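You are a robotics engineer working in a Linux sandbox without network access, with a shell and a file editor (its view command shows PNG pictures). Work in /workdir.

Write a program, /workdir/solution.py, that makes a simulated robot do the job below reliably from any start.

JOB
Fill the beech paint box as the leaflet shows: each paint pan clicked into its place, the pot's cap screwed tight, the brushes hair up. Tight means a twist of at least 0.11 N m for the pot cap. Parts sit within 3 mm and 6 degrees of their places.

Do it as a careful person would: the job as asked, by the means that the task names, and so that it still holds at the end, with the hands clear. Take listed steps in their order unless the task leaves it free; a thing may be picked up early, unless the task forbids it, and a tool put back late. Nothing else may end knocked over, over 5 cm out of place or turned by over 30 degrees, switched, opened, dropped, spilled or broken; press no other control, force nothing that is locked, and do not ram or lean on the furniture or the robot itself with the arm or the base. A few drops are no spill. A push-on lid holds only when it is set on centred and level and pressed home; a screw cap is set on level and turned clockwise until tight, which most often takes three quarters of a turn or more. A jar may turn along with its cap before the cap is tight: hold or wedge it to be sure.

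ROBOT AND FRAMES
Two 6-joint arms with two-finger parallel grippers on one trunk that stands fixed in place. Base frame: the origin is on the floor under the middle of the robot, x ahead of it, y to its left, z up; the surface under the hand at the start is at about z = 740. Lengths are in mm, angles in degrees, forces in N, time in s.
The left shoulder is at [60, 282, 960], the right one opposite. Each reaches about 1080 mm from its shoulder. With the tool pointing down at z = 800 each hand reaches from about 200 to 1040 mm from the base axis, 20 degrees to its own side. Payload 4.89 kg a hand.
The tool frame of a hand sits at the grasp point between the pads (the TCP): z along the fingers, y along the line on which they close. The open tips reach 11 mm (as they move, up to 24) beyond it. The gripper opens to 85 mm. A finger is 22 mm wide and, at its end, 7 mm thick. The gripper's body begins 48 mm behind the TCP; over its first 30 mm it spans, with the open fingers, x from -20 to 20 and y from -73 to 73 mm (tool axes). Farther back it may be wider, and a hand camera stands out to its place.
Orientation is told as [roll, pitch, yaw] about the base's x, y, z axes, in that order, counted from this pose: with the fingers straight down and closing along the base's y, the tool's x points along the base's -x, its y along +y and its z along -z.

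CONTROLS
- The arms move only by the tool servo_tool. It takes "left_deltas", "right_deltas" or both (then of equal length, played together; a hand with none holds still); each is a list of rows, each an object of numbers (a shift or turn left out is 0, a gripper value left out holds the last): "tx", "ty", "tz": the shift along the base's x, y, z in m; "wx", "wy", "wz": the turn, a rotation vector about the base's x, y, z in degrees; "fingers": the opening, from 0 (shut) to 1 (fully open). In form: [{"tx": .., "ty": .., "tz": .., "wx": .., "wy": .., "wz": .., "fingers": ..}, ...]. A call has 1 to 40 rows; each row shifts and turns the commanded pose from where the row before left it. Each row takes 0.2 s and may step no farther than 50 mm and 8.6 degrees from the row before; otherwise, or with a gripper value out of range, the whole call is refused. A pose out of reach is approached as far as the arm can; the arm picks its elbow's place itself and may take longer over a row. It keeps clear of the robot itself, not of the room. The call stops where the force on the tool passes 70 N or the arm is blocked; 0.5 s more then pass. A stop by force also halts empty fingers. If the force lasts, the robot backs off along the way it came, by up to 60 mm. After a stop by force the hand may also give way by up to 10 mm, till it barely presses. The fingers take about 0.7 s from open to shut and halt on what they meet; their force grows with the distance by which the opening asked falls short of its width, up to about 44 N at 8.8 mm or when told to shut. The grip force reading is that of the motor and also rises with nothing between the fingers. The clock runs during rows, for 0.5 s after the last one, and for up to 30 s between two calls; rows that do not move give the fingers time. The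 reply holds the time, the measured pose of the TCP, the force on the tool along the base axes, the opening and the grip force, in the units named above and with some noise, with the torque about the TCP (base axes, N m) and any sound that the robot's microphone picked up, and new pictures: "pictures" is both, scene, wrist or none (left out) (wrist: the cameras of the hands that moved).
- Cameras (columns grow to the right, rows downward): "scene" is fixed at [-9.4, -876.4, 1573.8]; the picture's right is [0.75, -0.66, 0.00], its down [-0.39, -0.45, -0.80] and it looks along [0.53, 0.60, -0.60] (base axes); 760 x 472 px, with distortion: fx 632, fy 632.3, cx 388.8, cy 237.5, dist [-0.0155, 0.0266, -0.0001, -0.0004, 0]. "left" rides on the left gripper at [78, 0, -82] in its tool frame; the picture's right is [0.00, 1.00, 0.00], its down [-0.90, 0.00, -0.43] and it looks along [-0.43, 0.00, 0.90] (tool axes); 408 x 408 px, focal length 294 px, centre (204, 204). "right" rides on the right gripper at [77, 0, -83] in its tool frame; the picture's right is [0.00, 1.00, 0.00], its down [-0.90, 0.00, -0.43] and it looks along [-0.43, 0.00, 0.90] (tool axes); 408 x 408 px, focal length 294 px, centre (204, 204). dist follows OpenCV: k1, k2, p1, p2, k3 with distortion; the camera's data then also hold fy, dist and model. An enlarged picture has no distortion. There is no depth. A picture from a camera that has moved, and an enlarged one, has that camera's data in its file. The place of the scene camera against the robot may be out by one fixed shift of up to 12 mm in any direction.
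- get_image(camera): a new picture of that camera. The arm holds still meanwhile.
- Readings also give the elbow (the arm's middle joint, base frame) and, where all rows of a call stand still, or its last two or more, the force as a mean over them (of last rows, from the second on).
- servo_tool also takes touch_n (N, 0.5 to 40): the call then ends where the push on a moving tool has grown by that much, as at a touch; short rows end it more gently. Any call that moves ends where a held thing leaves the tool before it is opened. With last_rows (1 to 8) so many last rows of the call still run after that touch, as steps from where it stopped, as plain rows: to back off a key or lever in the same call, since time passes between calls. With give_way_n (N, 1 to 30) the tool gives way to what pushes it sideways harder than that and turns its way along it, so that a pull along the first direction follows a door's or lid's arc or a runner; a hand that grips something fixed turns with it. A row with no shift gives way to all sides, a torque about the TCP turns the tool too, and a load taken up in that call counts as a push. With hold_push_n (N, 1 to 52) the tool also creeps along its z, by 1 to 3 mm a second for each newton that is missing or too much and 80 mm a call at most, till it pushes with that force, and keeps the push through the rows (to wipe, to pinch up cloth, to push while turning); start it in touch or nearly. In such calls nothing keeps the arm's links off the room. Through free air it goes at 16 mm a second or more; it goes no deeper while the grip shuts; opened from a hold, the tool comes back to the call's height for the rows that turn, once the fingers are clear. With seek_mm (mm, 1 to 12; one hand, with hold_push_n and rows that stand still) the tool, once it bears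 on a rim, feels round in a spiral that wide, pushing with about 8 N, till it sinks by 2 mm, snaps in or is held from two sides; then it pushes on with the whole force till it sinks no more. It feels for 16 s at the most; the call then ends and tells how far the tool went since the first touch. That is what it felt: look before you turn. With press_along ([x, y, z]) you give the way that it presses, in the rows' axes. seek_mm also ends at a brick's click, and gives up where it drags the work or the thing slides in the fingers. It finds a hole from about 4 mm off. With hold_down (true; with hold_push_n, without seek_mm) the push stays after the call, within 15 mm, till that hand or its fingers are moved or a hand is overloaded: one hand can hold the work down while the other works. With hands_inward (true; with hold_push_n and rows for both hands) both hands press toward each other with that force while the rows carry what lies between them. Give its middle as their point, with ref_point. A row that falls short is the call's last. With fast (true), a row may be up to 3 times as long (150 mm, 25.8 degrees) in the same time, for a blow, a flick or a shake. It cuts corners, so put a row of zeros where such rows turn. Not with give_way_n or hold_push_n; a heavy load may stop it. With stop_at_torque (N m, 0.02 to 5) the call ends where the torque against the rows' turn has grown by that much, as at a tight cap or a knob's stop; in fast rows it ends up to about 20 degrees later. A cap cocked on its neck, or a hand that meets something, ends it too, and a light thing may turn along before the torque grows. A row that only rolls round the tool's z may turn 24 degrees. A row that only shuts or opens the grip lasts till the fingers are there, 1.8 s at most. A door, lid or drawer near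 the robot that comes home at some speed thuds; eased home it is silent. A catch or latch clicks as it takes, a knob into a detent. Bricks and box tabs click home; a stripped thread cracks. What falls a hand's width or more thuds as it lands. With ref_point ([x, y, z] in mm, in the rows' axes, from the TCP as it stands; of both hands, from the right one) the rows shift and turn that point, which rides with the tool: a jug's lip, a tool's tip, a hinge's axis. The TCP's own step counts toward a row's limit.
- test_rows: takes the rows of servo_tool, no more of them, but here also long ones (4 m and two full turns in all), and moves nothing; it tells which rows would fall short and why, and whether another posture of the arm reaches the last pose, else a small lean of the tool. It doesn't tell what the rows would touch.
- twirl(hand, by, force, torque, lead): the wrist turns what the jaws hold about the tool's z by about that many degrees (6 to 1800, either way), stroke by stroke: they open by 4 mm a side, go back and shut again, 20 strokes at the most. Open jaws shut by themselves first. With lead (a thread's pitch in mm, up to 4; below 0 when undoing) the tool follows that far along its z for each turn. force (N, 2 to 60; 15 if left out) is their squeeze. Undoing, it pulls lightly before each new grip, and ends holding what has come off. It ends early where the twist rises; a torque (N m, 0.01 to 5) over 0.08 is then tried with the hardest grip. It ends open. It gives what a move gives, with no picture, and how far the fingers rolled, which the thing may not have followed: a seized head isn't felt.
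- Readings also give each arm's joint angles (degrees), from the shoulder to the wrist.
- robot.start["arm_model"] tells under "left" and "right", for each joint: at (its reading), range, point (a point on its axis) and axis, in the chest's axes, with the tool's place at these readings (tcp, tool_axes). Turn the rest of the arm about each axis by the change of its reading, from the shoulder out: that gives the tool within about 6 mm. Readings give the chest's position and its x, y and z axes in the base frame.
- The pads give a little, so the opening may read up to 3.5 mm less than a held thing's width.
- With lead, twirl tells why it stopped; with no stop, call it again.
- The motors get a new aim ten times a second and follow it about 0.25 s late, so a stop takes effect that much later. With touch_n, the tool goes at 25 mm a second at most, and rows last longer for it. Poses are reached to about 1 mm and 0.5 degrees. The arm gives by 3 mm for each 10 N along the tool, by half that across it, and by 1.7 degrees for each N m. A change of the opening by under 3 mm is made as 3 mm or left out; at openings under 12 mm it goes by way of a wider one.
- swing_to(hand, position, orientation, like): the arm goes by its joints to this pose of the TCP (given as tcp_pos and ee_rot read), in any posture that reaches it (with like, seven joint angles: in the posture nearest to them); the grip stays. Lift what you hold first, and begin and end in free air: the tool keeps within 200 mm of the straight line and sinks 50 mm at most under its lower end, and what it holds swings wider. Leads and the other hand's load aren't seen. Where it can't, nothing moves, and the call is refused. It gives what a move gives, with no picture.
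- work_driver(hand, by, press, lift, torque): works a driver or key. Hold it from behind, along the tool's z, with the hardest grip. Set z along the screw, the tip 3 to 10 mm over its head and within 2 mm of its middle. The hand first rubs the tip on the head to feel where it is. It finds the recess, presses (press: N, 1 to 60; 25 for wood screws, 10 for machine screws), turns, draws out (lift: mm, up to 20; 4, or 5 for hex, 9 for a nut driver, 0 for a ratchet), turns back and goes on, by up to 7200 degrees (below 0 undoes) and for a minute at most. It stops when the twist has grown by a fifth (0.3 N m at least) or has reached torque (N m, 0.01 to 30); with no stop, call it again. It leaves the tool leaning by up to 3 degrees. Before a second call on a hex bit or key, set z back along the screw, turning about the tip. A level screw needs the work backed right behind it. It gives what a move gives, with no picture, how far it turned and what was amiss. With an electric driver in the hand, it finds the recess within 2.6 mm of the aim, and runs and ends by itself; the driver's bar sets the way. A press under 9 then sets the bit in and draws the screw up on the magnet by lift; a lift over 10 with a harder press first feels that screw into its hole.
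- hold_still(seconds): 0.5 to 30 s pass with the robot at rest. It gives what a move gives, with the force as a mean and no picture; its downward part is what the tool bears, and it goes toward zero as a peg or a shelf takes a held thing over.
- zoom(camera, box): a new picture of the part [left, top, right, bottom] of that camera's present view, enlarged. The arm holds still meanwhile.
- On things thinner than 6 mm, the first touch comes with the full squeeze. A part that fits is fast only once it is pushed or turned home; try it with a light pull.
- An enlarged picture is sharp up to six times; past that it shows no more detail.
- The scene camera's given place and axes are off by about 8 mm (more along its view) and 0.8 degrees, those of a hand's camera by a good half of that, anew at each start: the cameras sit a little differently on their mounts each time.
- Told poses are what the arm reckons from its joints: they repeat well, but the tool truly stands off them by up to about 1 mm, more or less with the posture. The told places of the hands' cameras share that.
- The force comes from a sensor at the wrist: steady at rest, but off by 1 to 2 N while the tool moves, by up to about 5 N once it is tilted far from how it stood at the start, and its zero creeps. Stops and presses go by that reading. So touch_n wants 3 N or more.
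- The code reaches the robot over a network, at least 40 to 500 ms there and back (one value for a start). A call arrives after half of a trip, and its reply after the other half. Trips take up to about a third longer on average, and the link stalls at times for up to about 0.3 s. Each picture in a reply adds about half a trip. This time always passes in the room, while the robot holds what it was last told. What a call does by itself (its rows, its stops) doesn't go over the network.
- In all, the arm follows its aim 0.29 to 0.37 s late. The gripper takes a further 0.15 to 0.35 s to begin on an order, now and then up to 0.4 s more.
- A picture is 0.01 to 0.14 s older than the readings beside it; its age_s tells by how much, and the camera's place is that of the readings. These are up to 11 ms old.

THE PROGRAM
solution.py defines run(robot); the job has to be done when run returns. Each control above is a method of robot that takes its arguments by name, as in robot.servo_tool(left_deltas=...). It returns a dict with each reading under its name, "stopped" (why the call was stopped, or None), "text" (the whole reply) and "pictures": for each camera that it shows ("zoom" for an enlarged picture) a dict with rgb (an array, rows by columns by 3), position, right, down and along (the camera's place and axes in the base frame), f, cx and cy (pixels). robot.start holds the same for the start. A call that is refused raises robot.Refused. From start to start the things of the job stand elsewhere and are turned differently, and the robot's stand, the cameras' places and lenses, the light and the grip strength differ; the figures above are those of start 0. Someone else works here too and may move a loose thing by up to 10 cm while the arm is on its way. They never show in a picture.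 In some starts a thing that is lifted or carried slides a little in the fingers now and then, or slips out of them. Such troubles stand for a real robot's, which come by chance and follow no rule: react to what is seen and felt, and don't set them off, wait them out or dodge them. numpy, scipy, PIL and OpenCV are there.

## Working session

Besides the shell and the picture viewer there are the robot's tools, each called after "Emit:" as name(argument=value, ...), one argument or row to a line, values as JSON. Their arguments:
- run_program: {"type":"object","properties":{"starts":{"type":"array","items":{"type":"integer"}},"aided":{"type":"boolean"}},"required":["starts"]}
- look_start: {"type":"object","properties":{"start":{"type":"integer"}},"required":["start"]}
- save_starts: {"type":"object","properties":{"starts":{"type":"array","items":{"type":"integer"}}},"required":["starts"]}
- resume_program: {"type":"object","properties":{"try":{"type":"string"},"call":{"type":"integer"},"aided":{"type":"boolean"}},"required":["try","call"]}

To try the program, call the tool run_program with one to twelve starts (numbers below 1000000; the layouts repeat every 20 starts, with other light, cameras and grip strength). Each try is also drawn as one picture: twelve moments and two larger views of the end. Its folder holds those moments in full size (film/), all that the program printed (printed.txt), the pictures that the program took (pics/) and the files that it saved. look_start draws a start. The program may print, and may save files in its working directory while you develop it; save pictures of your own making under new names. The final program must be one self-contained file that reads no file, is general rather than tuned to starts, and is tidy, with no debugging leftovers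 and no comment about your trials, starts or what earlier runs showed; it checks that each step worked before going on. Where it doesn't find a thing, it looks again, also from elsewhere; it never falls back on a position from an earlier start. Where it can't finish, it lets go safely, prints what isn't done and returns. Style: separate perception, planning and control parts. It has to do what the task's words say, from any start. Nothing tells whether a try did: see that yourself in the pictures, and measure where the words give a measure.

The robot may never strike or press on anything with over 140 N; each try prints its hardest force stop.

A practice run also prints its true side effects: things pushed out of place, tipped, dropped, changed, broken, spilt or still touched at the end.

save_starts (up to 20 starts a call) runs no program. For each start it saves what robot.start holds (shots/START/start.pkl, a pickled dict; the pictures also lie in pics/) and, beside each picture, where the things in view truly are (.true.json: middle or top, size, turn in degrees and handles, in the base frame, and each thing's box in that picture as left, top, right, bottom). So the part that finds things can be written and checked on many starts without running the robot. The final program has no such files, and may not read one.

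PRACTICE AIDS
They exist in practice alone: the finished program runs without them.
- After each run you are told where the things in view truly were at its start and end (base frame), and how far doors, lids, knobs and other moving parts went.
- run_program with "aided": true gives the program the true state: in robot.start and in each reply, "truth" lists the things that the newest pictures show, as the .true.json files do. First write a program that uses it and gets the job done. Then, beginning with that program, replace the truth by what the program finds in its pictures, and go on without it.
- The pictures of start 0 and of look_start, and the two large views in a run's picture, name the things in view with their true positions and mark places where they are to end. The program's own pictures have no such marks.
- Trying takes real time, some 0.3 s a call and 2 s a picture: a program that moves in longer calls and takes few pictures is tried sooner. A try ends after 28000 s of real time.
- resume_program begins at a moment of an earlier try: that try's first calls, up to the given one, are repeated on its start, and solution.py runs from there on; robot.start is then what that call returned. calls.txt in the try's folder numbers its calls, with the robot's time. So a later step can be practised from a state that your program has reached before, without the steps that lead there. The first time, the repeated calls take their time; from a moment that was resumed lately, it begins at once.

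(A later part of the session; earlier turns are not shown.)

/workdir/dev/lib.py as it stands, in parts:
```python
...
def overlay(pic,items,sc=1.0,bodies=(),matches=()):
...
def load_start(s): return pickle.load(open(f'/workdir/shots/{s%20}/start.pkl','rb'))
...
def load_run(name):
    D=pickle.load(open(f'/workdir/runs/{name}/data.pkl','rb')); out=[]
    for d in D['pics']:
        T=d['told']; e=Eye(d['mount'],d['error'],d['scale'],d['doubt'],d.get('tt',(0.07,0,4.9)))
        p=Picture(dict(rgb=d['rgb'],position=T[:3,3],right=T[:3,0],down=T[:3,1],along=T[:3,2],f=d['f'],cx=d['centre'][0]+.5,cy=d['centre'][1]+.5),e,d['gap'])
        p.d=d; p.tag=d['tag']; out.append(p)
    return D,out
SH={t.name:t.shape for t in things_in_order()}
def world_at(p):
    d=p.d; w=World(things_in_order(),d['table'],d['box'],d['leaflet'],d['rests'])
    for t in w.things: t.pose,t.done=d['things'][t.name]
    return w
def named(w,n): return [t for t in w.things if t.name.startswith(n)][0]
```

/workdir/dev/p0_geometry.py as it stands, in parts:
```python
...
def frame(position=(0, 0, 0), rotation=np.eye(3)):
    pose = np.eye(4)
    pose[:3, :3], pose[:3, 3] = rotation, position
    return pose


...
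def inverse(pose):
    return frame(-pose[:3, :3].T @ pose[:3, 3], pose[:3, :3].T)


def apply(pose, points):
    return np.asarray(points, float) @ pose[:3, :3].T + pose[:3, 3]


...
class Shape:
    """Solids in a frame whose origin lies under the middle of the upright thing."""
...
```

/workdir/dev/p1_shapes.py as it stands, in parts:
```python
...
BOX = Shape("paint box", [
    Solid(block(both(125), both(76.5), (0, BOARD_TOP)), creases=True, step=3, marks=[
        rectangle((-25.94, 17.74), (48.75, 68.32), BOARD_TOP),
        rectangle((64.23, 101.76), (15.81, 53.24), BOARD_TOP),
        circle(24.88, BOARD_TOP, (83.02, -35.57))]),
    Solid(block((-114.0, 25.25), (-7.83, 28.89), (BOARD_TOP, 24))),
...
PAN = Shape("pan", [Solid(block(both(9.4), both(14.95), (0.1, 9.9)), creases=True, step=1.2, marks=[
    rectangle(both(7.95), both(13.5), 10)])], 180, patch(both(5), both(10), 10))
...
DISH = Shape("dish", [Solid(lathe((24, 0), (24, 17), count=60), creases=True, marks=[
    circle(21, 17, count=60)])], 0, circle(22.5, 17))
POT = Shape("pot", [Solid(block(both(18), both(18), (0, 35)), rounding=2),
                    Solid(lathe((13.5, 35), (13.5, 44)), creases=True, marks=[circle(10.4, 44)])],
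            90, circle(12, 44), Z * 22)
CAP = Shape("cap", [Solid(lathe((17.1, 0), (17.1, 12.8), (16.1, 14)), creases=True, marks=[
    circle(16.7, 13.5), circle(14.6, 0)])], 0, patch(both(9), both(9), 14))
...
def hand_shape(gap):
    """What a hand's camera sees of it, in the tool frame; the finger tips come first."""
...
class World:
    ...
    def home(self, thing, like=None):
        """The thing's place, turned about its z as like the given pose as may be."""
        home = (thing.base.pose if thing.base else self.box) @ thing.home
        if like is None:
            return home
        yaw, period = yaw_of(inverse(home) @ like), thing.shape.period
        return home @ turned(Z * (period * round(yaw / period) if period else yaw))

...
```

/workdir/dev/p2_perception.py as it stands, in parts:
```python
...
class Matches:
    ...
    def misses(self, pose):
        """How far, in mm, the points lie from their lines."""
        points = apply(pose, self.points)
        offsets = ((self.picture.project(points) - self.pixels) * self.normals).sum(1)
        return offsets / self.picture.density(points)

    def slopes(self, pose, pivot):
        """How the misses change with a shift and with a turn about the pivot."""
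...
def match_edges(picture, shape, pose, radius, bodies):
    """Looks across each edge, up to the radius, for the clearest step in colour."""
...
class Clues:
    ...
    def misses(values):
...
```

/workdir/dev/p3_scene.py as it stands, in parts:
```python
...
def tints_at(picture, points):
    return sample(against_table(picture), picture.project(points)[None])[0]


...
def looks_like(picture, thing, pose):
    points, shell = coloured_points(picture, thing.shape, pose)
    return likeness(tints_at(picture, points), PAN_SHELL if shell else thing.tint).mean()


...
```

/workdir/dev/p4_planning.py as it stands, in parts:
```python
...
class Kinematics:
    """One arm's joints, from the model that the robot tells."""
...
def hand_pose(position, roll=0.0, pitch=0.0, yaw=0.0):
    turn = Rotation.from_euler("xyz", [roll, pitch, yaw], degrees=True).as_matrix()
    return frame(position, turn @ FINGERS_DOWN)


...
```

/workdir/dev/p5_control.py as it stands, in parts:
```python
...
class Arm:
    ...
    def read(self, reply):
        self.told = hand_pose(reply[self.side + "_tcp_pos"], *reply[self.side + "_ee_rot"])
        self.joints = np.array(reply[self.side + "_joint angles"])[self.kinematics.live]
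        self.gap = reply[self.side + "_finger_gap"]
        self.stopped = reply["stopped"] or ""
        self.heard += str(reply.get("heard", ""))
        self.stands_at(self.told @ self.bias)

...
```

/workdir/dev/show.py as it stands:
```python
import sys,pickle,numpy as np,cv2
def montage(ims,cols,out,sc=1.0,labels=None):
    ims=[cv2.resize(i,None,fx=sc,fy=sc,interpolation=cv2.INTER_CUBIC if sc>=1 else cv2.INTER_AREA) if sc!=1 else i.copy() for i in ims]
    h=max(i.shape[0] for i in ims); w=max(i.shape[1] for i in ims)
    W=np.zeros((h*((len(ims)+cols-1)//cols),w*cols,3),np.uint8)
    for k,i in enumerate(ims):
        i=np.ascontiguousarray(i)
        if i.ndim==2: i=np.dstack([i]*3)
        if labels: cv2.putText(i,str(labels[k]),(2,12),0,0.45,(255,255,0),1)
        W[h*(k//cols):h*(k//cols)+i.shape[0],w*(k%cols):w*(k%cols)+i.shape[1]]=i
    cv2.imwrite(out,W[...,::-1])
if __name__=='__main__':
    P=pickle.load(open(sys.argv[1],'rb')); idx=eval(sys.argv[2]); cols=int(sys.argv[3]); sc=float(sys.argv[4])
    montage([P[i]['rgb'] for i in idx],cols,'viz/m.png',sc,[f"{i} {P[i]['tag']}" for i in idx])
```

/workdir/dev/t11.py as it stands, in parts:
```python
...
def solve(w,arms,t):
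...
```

View /workdir/viz/m.png

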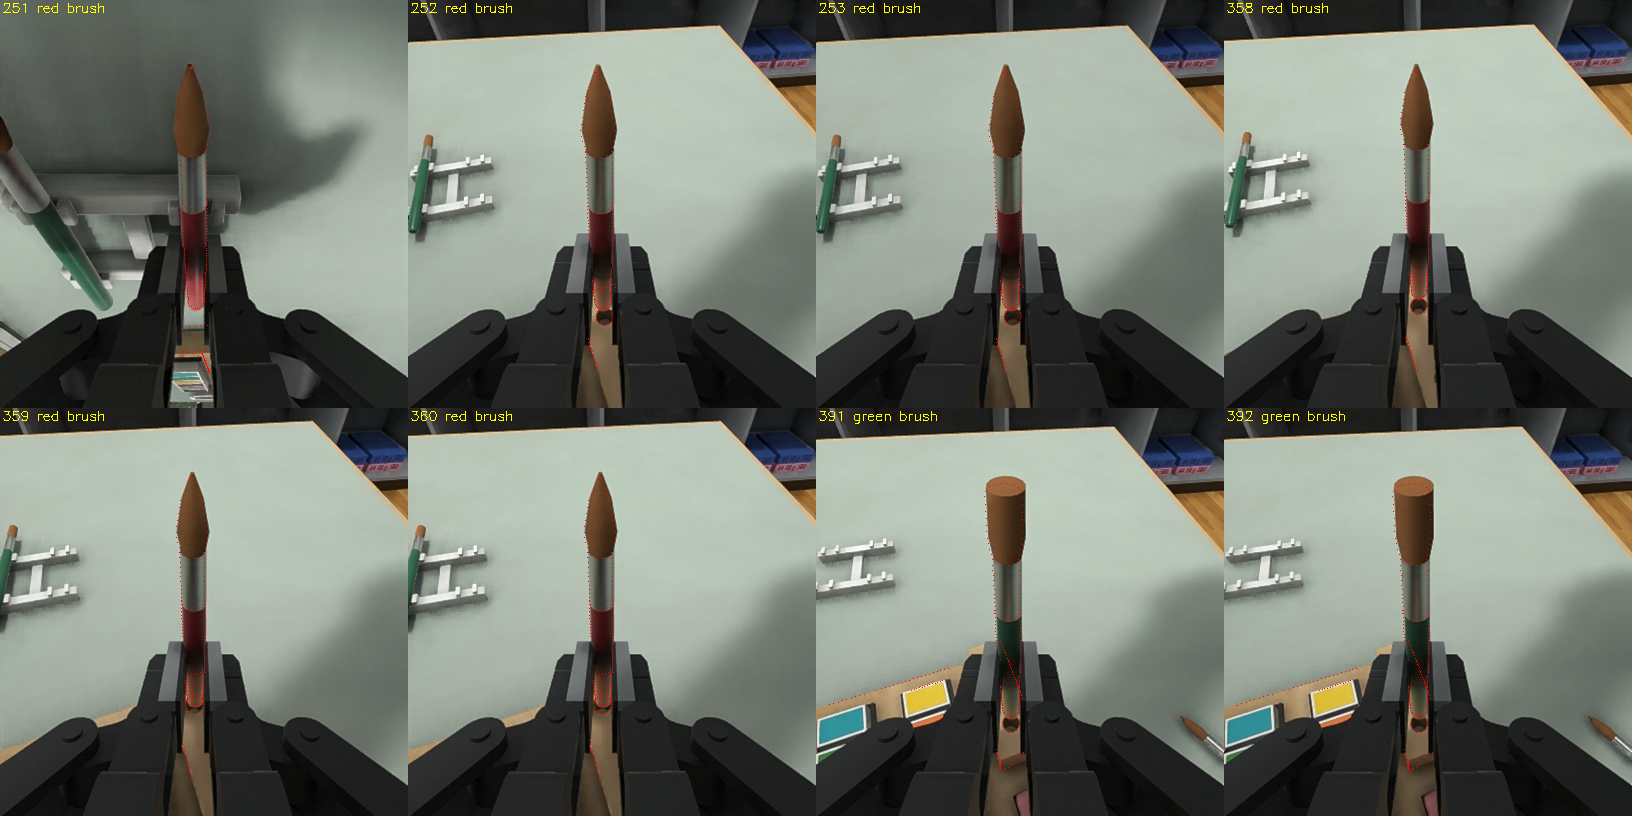

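```bash
cd /workdir/runs && for r in 014_start0 014_start1 014_start2; do echo == $r; grep -v "  judge" $r/log.txt | grep -B6 -A1 "slid in\|slipped" | grep "gripped\|grip \|load\|TROUBLE\|set down\|slip" | cut -c1-170; done
```

```text
== 014_start0
[231s p80] gripped [778.8, 236.4, 768.7] [-0.1, -0.1, -25.7] F [-0.1, -0.5, 0.2] M [0.05, -0.05, 0.0] gap 30.1 43.8 |  
[231s p81] grip 0.74 212 [-0.12  0.02  0.03  0.    0.05  0.33] [  0.1   -0.01  27.98 179.91   0.04   0.02]
[237s p82] load 0.46 1.32 0.17 [ 1.3  -0.19 -0.    0.    0.03  0.17]
[237s p83] TROUBLE orange pan it slid in the fingers
[247s p83] set down [778.8, 236.1, 771.0] [0.1, 0.1, -25.8] F [0.3, -0.4, 0.8] M [0.04, -0.02, 0.02] gap 30.1 43.8 | stopped in row 15 (left hand): the force on the tool 
[523s p145] gripped [922.8, 287.6, 769.2] [-0.1, -0.1, -62.7] F [0.0, 0.3, 0.6] M [-0.04, -0.02, 0.03] gap 30.1 43.9 |  
[523s p146] grip 0.77 212 [ 0.36  0.03  0.01 -0.    0.03 -0.12] [  0.89  -0.02  28.2  179.96   0.13   0.21]
[528s p146] slip [747.4, 113.1, 819.6] [0.3, 0.1, -72.0] F [-0.3, 0.4, 0.1] M [-0.1, -0.04, 0.01] gap 0.0 34.1 | stopped in row 10 (left hand): the held thing left the to
[528s p146] TROUBLE green pan it slipped out of the fingers
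[812s p214] gripped [883.9, -344.0, 776.6] [0.4, 0.1, 14.6] F [-0.3, 0.4, 0.7] M [-0.02, -0.02, 0.04] gap 36.0 43.7 |  
[812s p215] grip 0.7 275 [ 0.88 -0.43  0.05 -0.   -0.05 -0.34] [ -0.94  -0.51  37.06  -0.19 179.93   0.34]
[819s p216] load 0.2 4.96 1.19 [-4.79  1.27 -0.01  0.03 -0.01 -1.19]
[819s p217] TROUBLE pot it slid in the fingers
[830s p217] set down [883.9, -344.1, 781.8] [0.3, -0.1, 14.8] F [0.0, 0.0, 1.0] M [-0.01, -0.02, 0.03] gap 36.0 44.0 | stopped in row 14 (right hand): the force on the to
== 014_start1
[511s p165] gripped [747.5, 274.4, 768.4] [0.1, -0.5, -25.3] F [0.3, 0.4, 1.1] M [-0.04, 0.05, -0.01] gap 30.0 28.6 |  
[511s p166] grip 0.77 211 [ 0.22  0.43  0.04  0.    0.05 -0.08] [  -0.54   -0.44   27.89 -179.93   -0.      0.33]
[517s p167] load 0.55 0.77 0.05 [ 0.77 -0.01 -0.02 -0.    0.   -0.05]
[520s p169] load 0.79 0.81 0.08 [ 0.81 -0.   -0.02  0.   -0.01 -0.07]
[520s p170] TROUBLE grey pan it slid in the fingers
[525s p170] slip [739.7, 251.5, 819.7] [0.2, -0.5, -30.2] F [0.3, -0.1, -0.5] M [0.05, 0.05, -0.02] gap 0.0 23.7 | stopped in row 13 (left hand): the held thing left the 
[705s p215] gripped [857.5, -451.7, 770.5] [-0.1, 8.7, -68.9] F [0.1, 0.2, 0.3] M [-0.02, -0.02, -0.01] gap 34.3 29.2 |  
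[705s p216] grip 0.73 213 [ 0.18  0.04 -0.    0.02  0.02 -0.18] [ -0.77   0.18  30.14  86.04 149.33   6.46]
[712s p217] load 0.72 1.29 0.1 [ 0.62 -1.12 -0.02  0.06  0.07 -0.05]
[712s p218] TROUBLE cap it slid in the fingers
[723s p218] set down [857.7, -451.2, 770.7] [0.6, 8.8, -68.4] F [-0.3, 0.4, 0.0] M [-0.05, -0.07, 0.0] gap 34.0 28.9 | stopped in row 15 (right hand): the force on the to
[878s p243] gripped [688.5, -350.8, 772.8] [0.5, -26.9, 114.2] F [-0.3, 0.6, -0.2] M [-0.07, -0.07, 0.0] gap 8.4 28.6 |  
[878s p244] grip 0.46 182 [ 0.01 -0.52 -0.04 -0.23 -0.01 -0.  ] [-46.84  -0.22  42.78   0.35 116.84   0.16]
[885s p245] load 0.45 0.87 0.01 [ 0.02  0.39 -0.77 -0.   -0.01 -0.  ]
[885s p246] TROUBLE red brush it slid in the fingers
[895s p246] set down [688.9, -352.0, 773.0] [0.6, -26.6, 114.7] F [0.1, 0.9, -0.6] M [-0.03, 0.02, 0.03] gap 8.4 28.8 | stopped in row 15 (right hand): the force on the t
== 014_start2
[921s p245] load 0.38 0.59 0.13 [ 0.01  0.15 -0.51 -0.13 -0.    0.  ]
[927s p247] load 0.44 1.28 0.24 [ 0.02  0.08 -1.23 -0.24 -0.02  0.  ]
[927s p248] TROUBLE green brush it slid in the fingers
[938s p248] set down [644.7, -190.9, 772.4] [0.2, -27.2, 97.0] F [0.9, -0.1, 1.5] M [0.0, 0.08, -0.02] gap 8.4 36.7 | stopped in row 15 (right hand): the force on the too
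[1012s p260] gripped [380.4, -118.7, 767.4] [0.1, -27.2, 90.2] F [0.6, 0.4, 0.8] M [-0.11, 0.08, 0.02] gap 8.0 36.6 |  
[1012s p261] grip 0.49 160 [-0.03  1.47 -0.33  0.31  0.03  0.  ] [-46.91   1.2   50.16   0.07 117.07  -0.06]
[1019s p262] load 0.49 0.93 0.01 [-0.   -0.43  0.82  0.01  0.    0.  ]
[1019s p263] TROUBLE green brush it slid in the fingers
[1030s p263] set down [382.0, -120.4, 767.2] [0.1, -27.2, 90.0] F [1.1, 0.1, 0.9] M [-0.01, 0.11, 0.02] gap 8.0 36.8 | stopped in row 15 (right hand): the force on the to
[1102s p280] gripped [380.2, -120.9, 768.9] [-0.4, -27.1, 90.3] F [0.5, 0.2, 0.7] M [-0.1, 0.06, -0.01] gap 8.0 36.7 |  
[1102s p281] grip 0.54 161 [-0.05  1.14 -0.76  0.08  0.04  0.  ] [-46.53   1.17  51.07  -0.26 117.12  -0.3 ]
[1110s p282] load 0.56 0.87 0.08 [-0.08 -0.35  0.82 -0.05  0.06  0.  ]
[1110s p283] TROUBLE green brush it slid in the fingers
[1121s p283] set down [382.2, -121.8, 768.6] [-0.1, -27.2, 89.8] F [0.2, 0.2, 1.2] M [-0.09, 0.0, -0.04] gap 8.0 37.2 | stopped in row 16 (right hand): the force on the t
```

```bash
cd /workdir/runs && grep -v "  judge" 014_start0/log.txt | awk '/checkpoint .* green brush/{f=1} f' | cut -c1-250 | head -42
```

```text
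[1707s p389] checkpoint 922 green brush
[1707s p389] plan green brush right True [  17.05    0.     60.69   -0.   -117.     -0.  ] 9 [635.9  -62.32 823.86]
[1711s p390] lying green brush 0.64 0.99 [ 0.13  0.21 -0.18 -0.03 -0.05  0.  ]
[1718s p390] gripped [803.2, -267.2, 772.7] [0.2, -26.8, 94.5] F [-0.5, -0.6, 0.9] M [0.03, -0.02, -0.03] gap 8.3 43.5 |  
[1718s p391] grip 0.45 168 [ 0.   -1.14 -0.64 -0.15 -0.   -0.  ] [-47.01  -0.89  43.16   0.02 116.91  -0.08]
[1724s p392] load 0.45 0.48 0.14 [-0.03  0.6   0.18  0.13  0.03  0.  ]
[1724s p393] box 0.79 379 [-0.79  0.25 -1.3  -0.04 -0.13 -0.23]
[1728s p394] load 0.45 0.59 0.08 [-0.01  0.47  0.18 -0.08  0.01  0.  ]
[1728s p395] box 0.79 473 [ 0.17  0.21  0.6  -0.1   0.05  0.3 ]
[1728s p395] miss [-0.01  0.61 28.94  0.53 -0.16  0.  ]
[1731s p395] touch at 21.2 [637.4, -46.9, 841.4] [0.5, 63.1, 81.6] F [1.4, 0.3, -1.0] M [-0.08, 0.12, -0.19] gap 8.3 43.8 | stopped in row 5 (right hand): the force on the tool changed by as muc 
[1734s p396] load 0.45 0.57 0.14 [ 0.    0.39 -0.15 -0.14  0.    0.  ]
[1734s p397] box 0.83 441 [-0.06 -0.12 -0.18  0.09 -0.04 -0.2 ]
[1734s p397] miss [-0.44 -0.76 30.61  0.26  0.09 -0.  ]
[1739s p397] touch at 2.7 [637.6, -46.2, 822.6] [0.4, 63.2, 81.6] F [1.3, 0.0, 0.2] M [-0.07, 0.07, -0.12] gap 8.3 43.6 | stopped in row 12 (right hand): the force on the tool changed by as mu 
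[1742s p398] seated 0.21 174 0.23 [-1.03 -2.79  0.05 -1.94 -0.21  0.  ]
[1742s p398] TROUBLE green brush it does not sit in its place
[1744s p398] missed [643.8, -3.4, 853.4] [0.2, 62.9, 81.5] F [1.1, 0.3, -1.0] M [-0.12, 0.1, -0.16] gap 17.3 0.1 |  
[1744s p398] TROUBLE green brush the arm did not get where it was sent
[1746s p398] missed [642.0, -5.5, 886.5] [-0.3, 62.5, 81.0] F [1.0, 0.1, -1.1] M [-0.1, 0.11, -0.16] gap 17.3 0.0 |  
[1746s p398] TROUBLE green brush the arm did not get where it was sent
[1749s p401] view_box 0.82 [ 1.24 -1.09  1.11 -0.09 -0.22 -0.1 ]
[1749s p401] find green brush [635.99 -63.67 825.52] 105
[1760s p404] locate green brush evidence 0 [593.25  48.84 758.81] up [1.   0.08 0.04]
[1782s p407] find green brush [ 758.05 -252.79  749.35] 60
[1793s p410] locate green brush evidence 0 [ 761.92 -226.93  751.1 ] up [ 1.   -0.06  0.  ]
[1818s p415] find green brush [694.79 -50.13 739.71] 105
[1829s p418] locate green brush evidence 0 [658.36 -44.2  791.55] up [ 1.    0.03 -0.02]
[1829s p418] find green brush [672.32  67.75 739.71] 105
[1851s p421] locate green brush evidence 0 [744.98  68.32 759.88] up [1.   0.04 0.  ]
[1851s p421] TROUBLE green brush it is nowhere to be seen
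[1864s p424] view_box 0.82 [-1.64  0.32  0.52 -0.   -0.04  0.11]
[1896s p433] stock red brush 0.76 0.3 [473.24   0.08 755.93]
[1908s p436] locate red brush evidence 109 [469.45  -3.84 743.63] up [ 0.84 -0.55  0.02]
[1922s p439] find green brush [ 777.84 -262.6   749.35] 60
[1932s p442] locate green brush evidence 0 [ 748.59 -237.57  750.7 ] up [1.   0.02 0.  ]
[1941s p443] find green brush [ 778.82 -260.9   749.35] 60
[1955s p446] locate green brush evidence 0 [ 812.72 -286.59  750.16] up [ 1.    0.1  -0.01]
[1975s p450] find green brush [694.9  -51.77 739.71] 105
[1989s p453] locate green brush evidence 0 [653.38 -47.68 787.42] up [1.   0.01 0.01]
[1989s p453] find green brush [672.21  66.06 739.71] 105
[2009s p456] locate green brush evidence 0 [696.91 141.67 760.17] up [ 1.    0.   -0.05]
```

```bash
cd /workdir && grep "judge green brush" runs/014_start0/log.txt | head -17 | tail -3; grep -n "view_box" runs/014_start0/log.txt | awk -F'[][]' '{split($4,a," "); if (a[1]^2+a[2]^2>25 || $0 !~ /view_box 0.[5-9]/) print}' | head -20; cat > dev/t24.py <<'E'
exec(open('dev/lib.py').read())
D,P=load_run(sys.argv[1]); ims=[];lab=[]
for i in eval(sys.argv[2]):
    p=P[i]; w=world_at(p); t=named(w,sys.argv[3]); h=w.home(t)@frame(Z*float(sys.argv[4]))
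    ims.append(overlay(p,[(BOX,w.box),(t.shape,h)],1.0)); lab.append(f'{i} {p.tag}')
    print(i,looks_like(p,t,h),np.median(tints_at(p,apply(h,t.shape.face)),axis=0),t.tint)
montage(ims,4,'viz/m.png',1,labels=lab)
E
python3 dev/t24.py 014_start0 "[397,401,402,403]" green\ b 3
```

```text
[1760s p404]   judge green brush support [0.44 0.47 0.87] length 811 colour 0.04 [660.9  -42.79 772.14] up [ 0.96  0.27 -0.01]
[1760s p404]   judge green brush support [0.27 0.47 0.75] length 438 colour 0.07 [664.97 -42.2  765.78] up [ 1.   -0.01 -0.03]
[1760s p404]   judge green brush support [0.35 0.83 0.75] length 453 colour 0.06 [718.06 -30.   766.03] up [ 1. -0.  0.]
3:[37s p11] view_box 0.87 [ 6.79 -8.37  4.95 -0.67 -0.88  1.1 ]
6:[55s p20] view_box 0.81 [10.83  2.7   2.84  0.93 -0.59  1.09]
7:[59s p23] view_box 0.88 [13.53 -3.35  2.51  0.63 -0.72  0.34]
14:[100s p39] view_box 0.89 [-5.48 -1.76 -1.92 -0.   -0.64 -0.29]
1190:[2577s p576] view_box 0.5 [ -8.42 -17.71  -4.83  -1.91  -0.26   7.84]
1231:[2713s p603] view_box 0.33 [ -7.4  -17.84  -2.99   2.29  -0.41   7.8 ]
397 0.20023865 [ 0.15  0.1  -1.25] (0.35, -0.35, -0.7)
401 0.17027298 [ 0.12  0.19 -0.89] (0.35, -0.35, -0.7)
402 0.32252824 [ 0.2   0.03 -1.21] (0.35, -0.35, -0.7)
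403 0.21889485 [ 0.15  0.13 -0.98] (0.35, -0.35, -0.7)
```

View /workdir/viz/m.png

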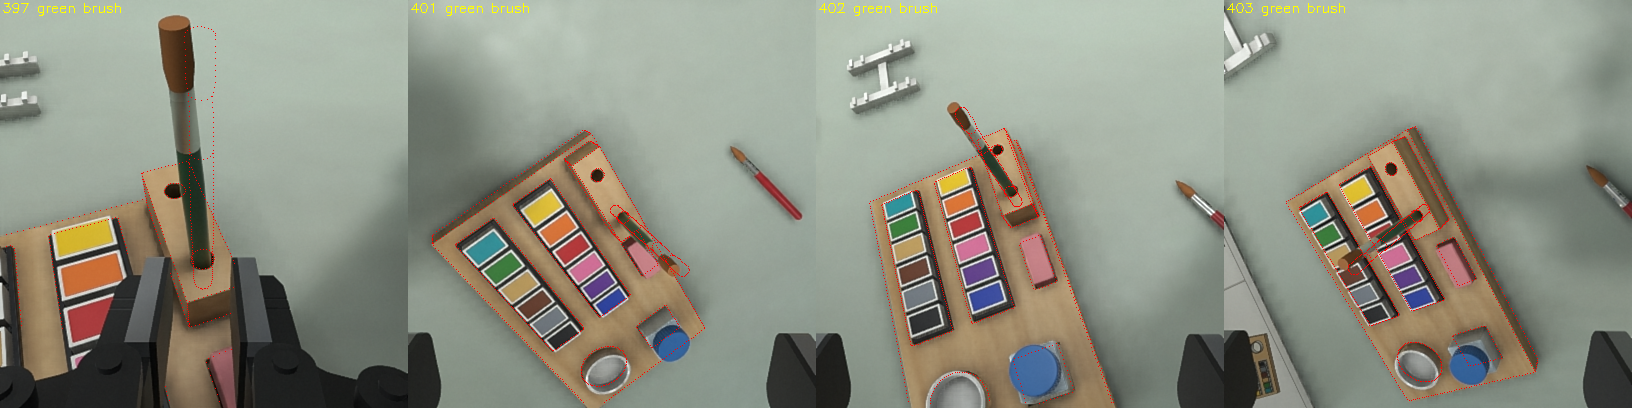

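```bash
cd /workdir && sed -n '1100,1260p' runs/014_start0/log.txt | grep -v "  judge\|at_home" | cut -c1-200 | tail -42; echo; grep -v "  judge" runs/014_start2/log.txt | awk '/checkpoint .* cap/{f=1} f' | grep -v "view_box\|locate\| find \|load\|lying\| pan " | cut -c1-200 | head -64
```

```text
[2534s p569] view_box 0.81 [-0.03 -0.07  0.1   0.14 -0.23  0.04]
[2534s p569] checkpoint 1276 pot
[2534s p569] checkpoint 1276 red brush
[2534s p569] plan red brush right True [  24.05    0.     64.25   -0.   -117.     -0.  ] 9 [ 643.67 -103.94  825.21]
[2546s p570] lying red brush 0.68 0.97 [ 0.05  0.24 -0.85  0.13 -0.02  0.  ]
[2553s p570] gripped [468.5, -2.3, 767.8] [-0.3, -26.8, 120.8] F [0.4, -1.0, 1.3] M [0.08, 0.06, 0.01] gap 8.0 44.0 |  
[2553s p571] grip 0.4 171 [ 0.03 -0.68 -0.08 -0.16 -0.02 -0.  ] [-46.88  -0.63  50.38  -0.33 116.9   -0.04]
[2559s p572] load 0.55 0.03 0.14 [-0.   -0.14 -0.01 -0.14  0.    0.  ]
[2559s p573] box 0.09 184 [-3.39 14.12 -0.36 -0.01 -0.    1.48]
[2559s p573] TROUBLE red brush the box is not where it was
[2570s p573] set down [468.8, -4.0, 767.9] [0.1, -26.6, 120.6] F [0.3, -0.3, 1.3] M [0.06, 0.08, 0.0] gap 8.0 43.4 | stopped in row 15 (right hand): the force on the tool changed by as mu 
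[2577s p576] view_box 0.5 [ -8.42 -17.71  -4.83  -1.91  -0.26   7.84]
[2608s p584] find_box 0.62 [700.     2.   739.71   0.     0.   110.  ]
[2616s p587] view_box 0.82 [ 0.26 -0.58  0.64 -0.11 -0.31 -1.23]
[2616s p587] find red brush [469.89  -4.44 743.66] 105
[2627s p590] locate red brush evidence 300 [469.95  -4.94 743.95] up [ 1.   -0.05 -0.01]
[2646s p593] locate red brush evidence 205 [470.71  -5.56 742.47] up [ 0.99  0.1  -0.03]
[2646s p593] plan red brush right False [  23.31    0.     48.31  116.9    -0.   -136.87] 9 [470.     0.   744.21]
[2652s p594] lying red brush 0.65 1.0 [-0.01  0.62  1.24 -0.38  0.04  0.01]
[2659s p594] gripped [462.4, 6.4, 766.1] [-0.3, -7.3, -59.5] F [0.2, -0.3, 0.4] M [0.07, 0.08, 0.01] gap 8.3 44.1 |  
[2659s p595] grip 0.44 216 [ 0.03  0.18  0.69  0.2   0.   -0.01] [  50.99   -0.29   15.03 -116.72    0.55  136.98]
[2667s p595] set down [460.8, 15.1, 765.8] [-0.2, -9.2, -60.3] F [0.0, -0.2, 1.4] M [0.09, 0.08, 0.04] gap 8.3 43.4 | stopped in row 15 (right hand): the force on the tool changed by as mu 
[2670s p595] plan red brush right False [  24.69    0.     52.    127.28    0.   -127.28] 9 [470.     0.   744.21]
[2675s p596] lying red brush 0.71 1.0 [ 0.03 -0.49 -3.02 -0.35 -0.04 -0.  ]
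[2675s p596] plan red brush right True [  24.05    0.     64.25   -0.   -117.     -0.  ] 9 [ 677.18 -114.42  825.21]
[2682s p597] lying red brush 0.66 0.97 [ 0.11 -0.3  -0.16 -0.16 -0.02 -0.  ]
[2688s p597] gripped [468.5, 5.4, 768.3] [0.1, -27.0, 119.4] F [0.7, -0.8, 1.4] M [0.02, 0.08, 0.03] gap 8.3 43.6 |  
[2688s p598] grip 0.52 178 [ 0.02 -0.68  0.21  0.05 -0.02 -0.  ] [-46.36  -0.62  50.53   0.11 117.03  -0.07]
[2695s p599] load 0.45 0.3 0.12 [ 0.02  0.16  0.05 -0.12 -0.01  0.  ]
[2695s p600] box 0.17 210 [ 8.17  7.33 -0.37  0.01 -0.   -3.38]
[2695s p600] TROUBLE red brush the box is not where it was
[2705s p600] set down [468.7, 4.8, 768.0] [0.0, -26.9, 119.5] F [0.4, -0.8, 1.7] M [0.11, 0.09, 0.01] gap 8.3 43.8 | stopped in row 15 (right hand): the force on the tool changed by as mu 
[2713s p603] view_box 0.33 [ -7.4  -17.84  -2.99   2.29  -0.41   7.8 ]
[2744s p611] find_box 0.58 [720.    -2.   739.71   0.     0.   115.  ]
[2752s p614] view_box 0.79 [ 2.37  1.58  0.56 -0.13 -0.24  1.47]
[2752s p614] find red brush [470.28   3.93 743.59] 105
[2764s p617] locate red brush evidence 314 [469.58   3.39 743.99] up [ 1.   -0.09 -0.  ]
[2784s p620] locate red brush evidence 224 [469.35   2.71 743.62] up [ 1.   -0.05 -0.  ]
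[2784s p620] plan red brush right True [  24.05    0.     64.25   -0.   -117.     -0.  ] 9 [ 710.16 -119.45  825.21]
[2790s p621] lying red brush 0.66 0.97 [ 0.11  0.43  0.15  0.25 -0.04  0.  ]
[2797s p621] gripped [468.3, 4.3, 768.2] [0.2, -26.6, 119.3] F [0.2, -0.8, 1.3] M [0.04, 0.02, -0.01] gap 8.0 44.0 |  
[2797s p622] grip 0.43 172 [ 0.01 -0.8  -1.07 -0.11 -0.01  0.  ] [-47.24  -0.62  50.84   0.03 116.6   -0.04]

[641s p194] checkpoint 437 cap
[641s p194] plan cap right True [  0.    0.   28.6   0.  180.    0. ] 34 [514.41  -1.68 789.53]
[651s p195] gripped [584.8, -353.8, 768.6] [0.2, -0.3, -4.4] F [0.5, 0.1, 0.2] M [-0.01, 0.06, -0.02] gap 34.4 36.9 |  
[651s p196] grip 0.67 207 [ 0.11  0.44  0.02 -0.01 -0.03 -0.12] [  -0.44    0.44   28.53   -0.07 -179.7    -0.03]
[656s p198] box 0.63 1201 [-0.3   0.32 -0.37  0.05  0.1  -0.11]
[659s p200] box 0.66 913 [ 0.13  0.2   0.72 -0.1  -0.1   0.  ]
[659s p200] miss [-0.16 -0.35 11.56 -0.1   0.17  0.  ]
[662s p200] touch at 5.1 [514.5, -3.1, 816.5] [0.1, -0.2, 67.7] F [0.0, 0.0, 0.2] M [0.02, -0.01, -0.03] gap 34.4 36.4 | stopped in row 4 (right hand): the force on the tool changed by as muc 
[670s p200] stroke 34 j6 166 h 3.8 [514.8, -1.6, 815.2] [0.3, -0.3, -136.0] F [-1.3, -1.1, 6.9] M [0.06, 0.01, 0.0] gap 34.4 37.1 |  
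[687s p200] regripped [515.7, -1.4, 815.0] [0.2, -0.4, -160.0] F [-0.1, -0.3, -0.3] M [0.03, -0.02, -0.01] gap 34.4 36.3 |  
[700s p200] stroke 56 j6 166 h 1.0 [514.9, -1.0, 812.2] [0.3, -0.2, -136.2] F [0.7, -2.2, 6.4] M [0.05, 0.0, -0.01] gap 34.4 36.7 |  
[717s p200] regripped [515.1, -1.5, 812.1] [0.1, -0.3, -160.3] F [-0.3, -0.5, -0.3] M [0.07, -0.04, -0.04] gap 34.4 36.7 |  
[724s p200] stroke 56 j6 -3 h -0.2 [514.8, -2.1, 810.9] [0.1, -0.3, 32.8] F [0.2, -0.4, -0.5] M [0.05, 0.02, -0.03] gap 34.4 36.4 | stopped in row 29 (right hand): the torque grew by the amount asked;
[729s p200] tight j6 12 h -0.3 [514.5, -1.9, 810.8] [0.1, -0.3, 17.6] F [-0.5, -0.6, 0.8] M [-0.02, 0.02, -0.03] gap 34.4 36.6 | stopped in row 12 (right hand): the torque grew by the amount asked; t 
[732s p201] seated 0.84 166 0.97 [ 0.82  0.12  0.02  0.15  0.08 -0.07]
[732s p201] checkpoint 471 red brush
[732s p201] plan red brush right True [  17.05    0.     60.69   -0.   -117.     -0.  ] 9 [699.9   31.43 825.34]
[742s p202] gripped [594.5, -193.9, 772.2] [-0.2, -27.2, 98.7] F [0.4, 0.1, 0.4] M [-0.01, 0.01, -0.02] gap 8.4 36.9 |  
[742s p203] grip 0.4 157 [ 0.12  1.03 -0.8   0.13 -0.09 -0.  ] [-46.85   0.72  42.75  -0.28 116.93   0.02]
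[748s p205] box 0.6 171 [-1.59  0.61 -0.33  0.04 -0.    0.7 ]
[751s p207] box 0.69 148 [ 0.29 -0.86  0.05 -0.04  0.   -0.61]
[751s p207] miss [-0.68 -0.93 29.83  0.03 -0.01  0.  ]
[754s p209] box 0.74 149 [ 1.59  0.35  0.07 -0.    0.    0.23]
[754s p209] miss [-1.02 -0.87 29.77  0.01  0.   -0.  ]
[757s p211] box 0.82 146 [ 0.27 -0.26  0.04  0.    0.   -0.06]
[757s p211] miss [-0.23 -0.09 30.4   0.04 -0.02  0.  ]
[761s p211] touch at 1.9 [684.8, 37.9, 823.2] [0.2, 63.0, 157.9] F [1.7, 0.3, -1.4] M [-0.24, -0.21, -0.08] gap 8.4 36.4 | stopped in row 12 (right hand): the force on the tool changed by as mu 
[764s p212] seated 0.75 169 0.62 [-0.21 -0.24  0.06 -0.27 -1.2   0.22]
[766s p212] checkpoint 495 green brush
[766s p212] plan green brush right True [  17.05    0.     60.69   -0.   -117.     -0.  ] 9 [658.52  18.61 823.83]
[776s p213] gripped [643.4, -187.7, 773.4] [0.3, -27.1, 98.0] F [-0.2, 0.5, 2.7] M [-0.09, 0.06, 0.0] gap 8.4 36.5 |  
[776s p214] grip 0.44 159 [ 0.01  1.19 -0.18  0.04 -0.   -0.  ] [-46.79   1.34  43.94   0.38 116.87  -0.01]
[782s p216] box 0.15 312 [-3.84 15.37 -0.19  0.08 -0.01 -2.63]
[782s p216] TROUBLE green brush the box is not where it was
[793s p216] set down [644.5, -188.6, 773.4] [0.0, -27.0, 98.1] F [0.3, 0.4, 0.9] M [-0.02, 0.03, -0.04] gap 8.4 37.1 | stopped in row 15 (right hand): the force on the tool changed by as mu 
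[828s p225] plan green brush right True [  17.05    0.     60.69   -0.   -117.     -0.  ] 9 [659.06  18.46 823.91]
[838s p226] gripped [644.8, -188.3, 772.7] [-0.3, -27.2, 97.8] F [0.5, 0.2, 0.8] M [-0.03, 0.07, 0.0] gap 8.4 36.8 |  
[838s p227] grip 0.41 157 [-0.02  1.14 -0.47  0.09  0.02 -0.  ] [-46.69   1.61  43.41  -0.05 117.17  -0.74]
[845s p229] box 0.3 279 [ 0.09 16.16 -0.05  0.    0.01 -1.35]
[845s p229] TROUBLE green brush the box is not where it was
[854s p229] set down [646.4, -188.6, 775.8] [-0.3, -27.1, 97.4] F [-0.1, 0.1, 0.5] M [-0.01, 0.05, 0.0] gap 8.4 37.3 | stopped in row 14 (right hand): the force on the tool changed by as mu 
[893s p238] plan green brush right True [  17.05    0.     60.69   -0.   -117.     -0.  ] 9 [658.98  18.46 823.91]
[906s p239] gripped [643.5, -188.9, 772.8] [0.0, -27.0, 97.4] F [0.6, 0.2, 0.6] M [-0.07, 0.08, 0.0] gap 8.4 36.8 |  
[906s p240] grip 0.35 174 [ 0.03  0.54 -1.28  0.1  -0.02 -0.  ] [-47.72   0.57  43.74   0.04 116.84  -0.17]
[912s p242] box 0.6 304 [ 0.11 -0.56 -0.4  -0.01 -0.02 -0.59]
[915s p244] box 0.76 348 [ 0.58  0.5   0.54 -0.02  0.03  0.73]
[915s p244] miss [-0.07  0.23 29.64  0.11  0.02 -0.  ]
[918s p244] touch at 19.8 [643.0, 24.2, 842.4] [-0.2, 63.1, 157.8] F [1.3, 0.5, -2.2] M [-0.25, -0.17, -0.14] gap 8.4 36.9 | stopped in row 6 (right hand): the force on the tool changed by as muc 
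[921s p246] box 0.76 345 [-0.06  0.05 -0.2   0.02 -0.02  0.05]
[921s p246] miss [ 0.68  0.23 30.34  0.07  0.02 -0.  ]
[924s p246] touch at 20.3 [642.6, 24.5, 842.9] [-0.2, 63.1, 157.8] F [1.4, 0.4, -2.5] M [-0.28, -0.18, -0.14] gap 8.4 36.7 | stopped in row 6 (right hand): the force on the tool changed by as muc 
[927s p248] box 0.76 344 [ 0.23 -0.13  0.32  0.01  0.01 -0.03]
[927s p248] TROUBLE green brush it slid in the fingers
[938s p248] set down [644.7, -190.9, 772.4] [0.2, -27.2, 97.0] F [0.9, -0.1, 1.5] M [0.0, 0.08, -0.02] gap 8.4 36.7 | stopped in row 15 (right hand): the force on the tool changed by as mu 
[975s p257] plan green brush right False [  21.89    0.     52.    127.28    0.   -127.28] 9 [ 380.   -120.    744.26]
[988s p258] gripped [645.3, -183.0, 777.2] [-0.5, -0.1, -82.8] F [-0.2, 0.4, 0.6] M [-0.07, -0.03, -0.02] gap 8.4 36.7 |  
[988s p259] grip 0.45 242 [ 0.04 -0.32 -0.26  0.2  -0.05 -0.  ] [  52.42    0.48   21.52  126.88   -0.55 -127.29]
[997s p259] set down [380.6, -107.6, 765.1] [-0.5, -0.1, -89.9] F [0.2, 0.0, 0.6] M [-0.01, 0.03, -0.03] gap 8.4 36.9 | stopped in row 15 (right hand): the force on the tool changed by as mu 
[1000s p259] plan green brush right True [  24.05    0.     64.25   -0.   -117.     -0.  ] 9 [658.77  18.42 823.91]
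[1012s p260] gripped [380.4, -118.7, 767.4] [0.1, -27.2, 90.2] F [0.6, 0.4, 0.8] M [-0.11, 0.08, 0.02] gap 8.0 36.6 |  
[1012s p261] grip 0.49 160 [-0.03  1.47 -0.33  0.31  0.03  0.  ] [-46.91   1.2   50.16   0.07 117.07  -0.06]
[1019s p263] box 0.68 333 [ 0.54 -0.31  0.06  0.    0.03  0.04]
[1019s p263] TROUBLE green brush it slid in the fingers
[1030s p263] set down [382.0, -120.4, 767.2] [0.1, -27.2, 90.0] F [1.1, 0.1, 0.9] M [-0.01, 0.11, 0.02] gap 8.0 36.8 | stopped in row 15 (right hand): the force on the tool changed by as mu 
```

```bash
cd /workdir && cat > dev/t25.py <<'E'
exec(open('dev/lib.py').read())
ims=[];lab=[]
for run,idx in eval(sys.argv[1]):
    D,P=load_run(run)
    for i in idx:
        p=P[i]; d=p.d; items=[]
        if d['thing']: items.append((SH[d['thing']],d['tcp']@d['held']))
        elif d['tag'] in SH and d['things'][d['tag']][0] is not None: items.append((SH[d['tag']],d['things'][d['tag']][0]))
        ims.append(overlay(p,items,1.0)); lab.append(f'{run} {i} {p.tag}')
montage(ims,4,'viz/m.png',1,labels=lab)
E
python3 dev/t25.py "[('014_start3',[243,244,245,154]),('014_start1',[193,194,195,233])]"
```

```text
(no output)
```

View /workdir/viz/m.png

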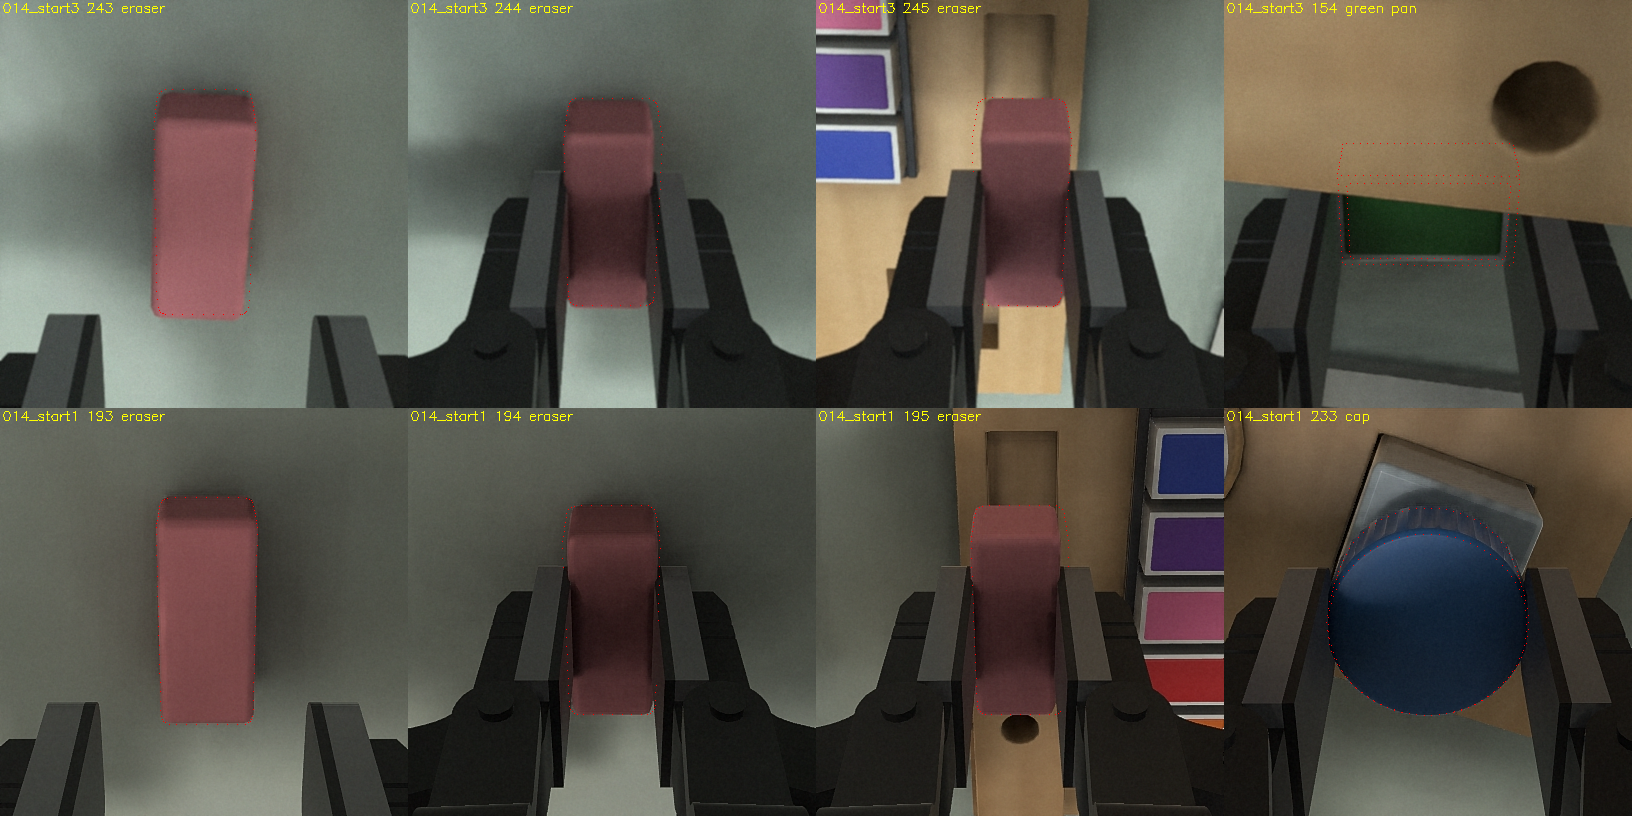

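```bash
cd /workdir && cat > dev/t26.py <<'E'
exec(open('dev/lib.py').read())
def finger_offset(picture,shape=None):
    tips=Shape("fingers",hand_shape(round(picture.gap)).solids[:4]); tool=picture.tool; 
    m=match_edges(picture,tips,tool,2.5,[])
    sl=m.slopes(tool,tool[:3,3])[:,:3]@tool[:3,1]
    ok=(abs(sl)>0.8)&(m.weights>0)
    off=-m.misses(tool)/np.where(ok,sl,1)
    y=m.points[:,1]; g=picture.gap/2
    out=[]
    for inner in (True,False):
        for s in (1,-1):
            k=ok&(np.sign(y)==s)&((abs(y)<g+3)==inner)&(m.points[:,2]>-25)
            out.append(np.median(off[k]) if k.sum()>2 else np.nan)
    return np.array(out)
for run in ['014_start0','014_start1','014_start2','014_start3']:
    D,P=load_run(run)
    for side in ('left','right'):
        last=[p for p in P if p.d['side']==side][-1].eye
        rows=[]
        for p in P[:70]:
            if p.d['side']==side and p.d['point'] is None and p.gap>80:
                p.eye=last; rows.append(finger_offset(p))
        r=np.nanmedian(rows,axis=0); rows=np.array(rows)
        ys=[(inverse(np.eye(4))@p.d['held']@np.r_[SH[p.d['thing']].centre,1])[1] for p in P if p.d['side']==side and p.d['thing'] and SH[p.d['thing']] in (PAN,POT,CAP,DISH)]
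        print(run,side,len(rows),r,'inner mid',round((r[0]+r[1])/2,2),'outer mid',round((r[2]+r[3])/2,2),'sd',np.nanstd((rows[:,0]+rows[:,1])/2).round(2),np.nanstd((rows[:,2]+rows[:,3])/2).round(2),'held y',np.percentile(ys,[25,50,75]) if ys else None)
st=load_start(0); k=Kinematics(st,'right')
for z in (830,845,855,870,890,910):
    print(z,k.solve(hand_pose((643.8,-3.4,z),0.2,62.9,81.5)))
E
python3 dev/t26.py
```

```text
014_start0 left 13 [-0.11 -0.09 -1.07  0.9 ] inner mid -0.1 outer mid -0.09 sd 0.29 0.33 held y [-0.04 -0.03 -0.01]
014_start0 right 12 [-0.34 -0.53 -1.09   nan] inner mid -0.44 outer mid nan sd 0.02 nan held y [-0.44 -0.44 -0.4 ]
014_start1 left 13 [-0.13 -0.83 -0.94   nan] inner mid -0.48 outer mid nan sd 0.02 nan held y [-0.43 -0.41 -0.38]
014_start1 right 13 [ 0.14  0.11 -0.52  0.32] inner mid 0.12 outer mid -0.1 sd 0.06 0.1 held y [0.12 0.14 0.15]
014_start2 left 13 [ 0.62  0.25 -0.3   1.23] inner mid 0.43 outer mid 0.47 sd 0.03 0.48 held y [0.47 0.48 0.5 ]
014_start2 right 11 [0.66 0.46 0.13 0.83] inner mid 0.56 outer mid 0.48 sd 0.06 0.13 held y [0.45 0.58 0.58]
014_start3 left 13 [-0.51 -1.05 -1.15 -0.07] inner mid -0.78 outer mid -0.61 sd 0.11 0.17 held y [-0.9  -0.88 -0.86]
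014_start3 right 11 [-0.41 -0.44 -1.05  0.09] inner mid -0.43 outer mid -0.48 sd 0.04 0.04 held y [-0.44 -0.44 -0.44]
830 [ 36.86  81.76   8.14  35.53 128.54 -24.16]
845 [ 36.86  82.35   4.73  32.71 128.54 -24.16]
855 None
870 None
890 None
910 None/workdir/dev/t26.py:23: RuntimeWarning: All-NaN slice encountered
  r=np.nanmedian(rows,axis=0); rows=np.array(rows)
numpy/lib/_nanfunctions_impl.py:2015: RuntimeWarning: Degrees of freedom <= 0 for slice.
  var = nanvar(a, axis=axis, dtype=dtype, out=out, ddof=ddof,
```

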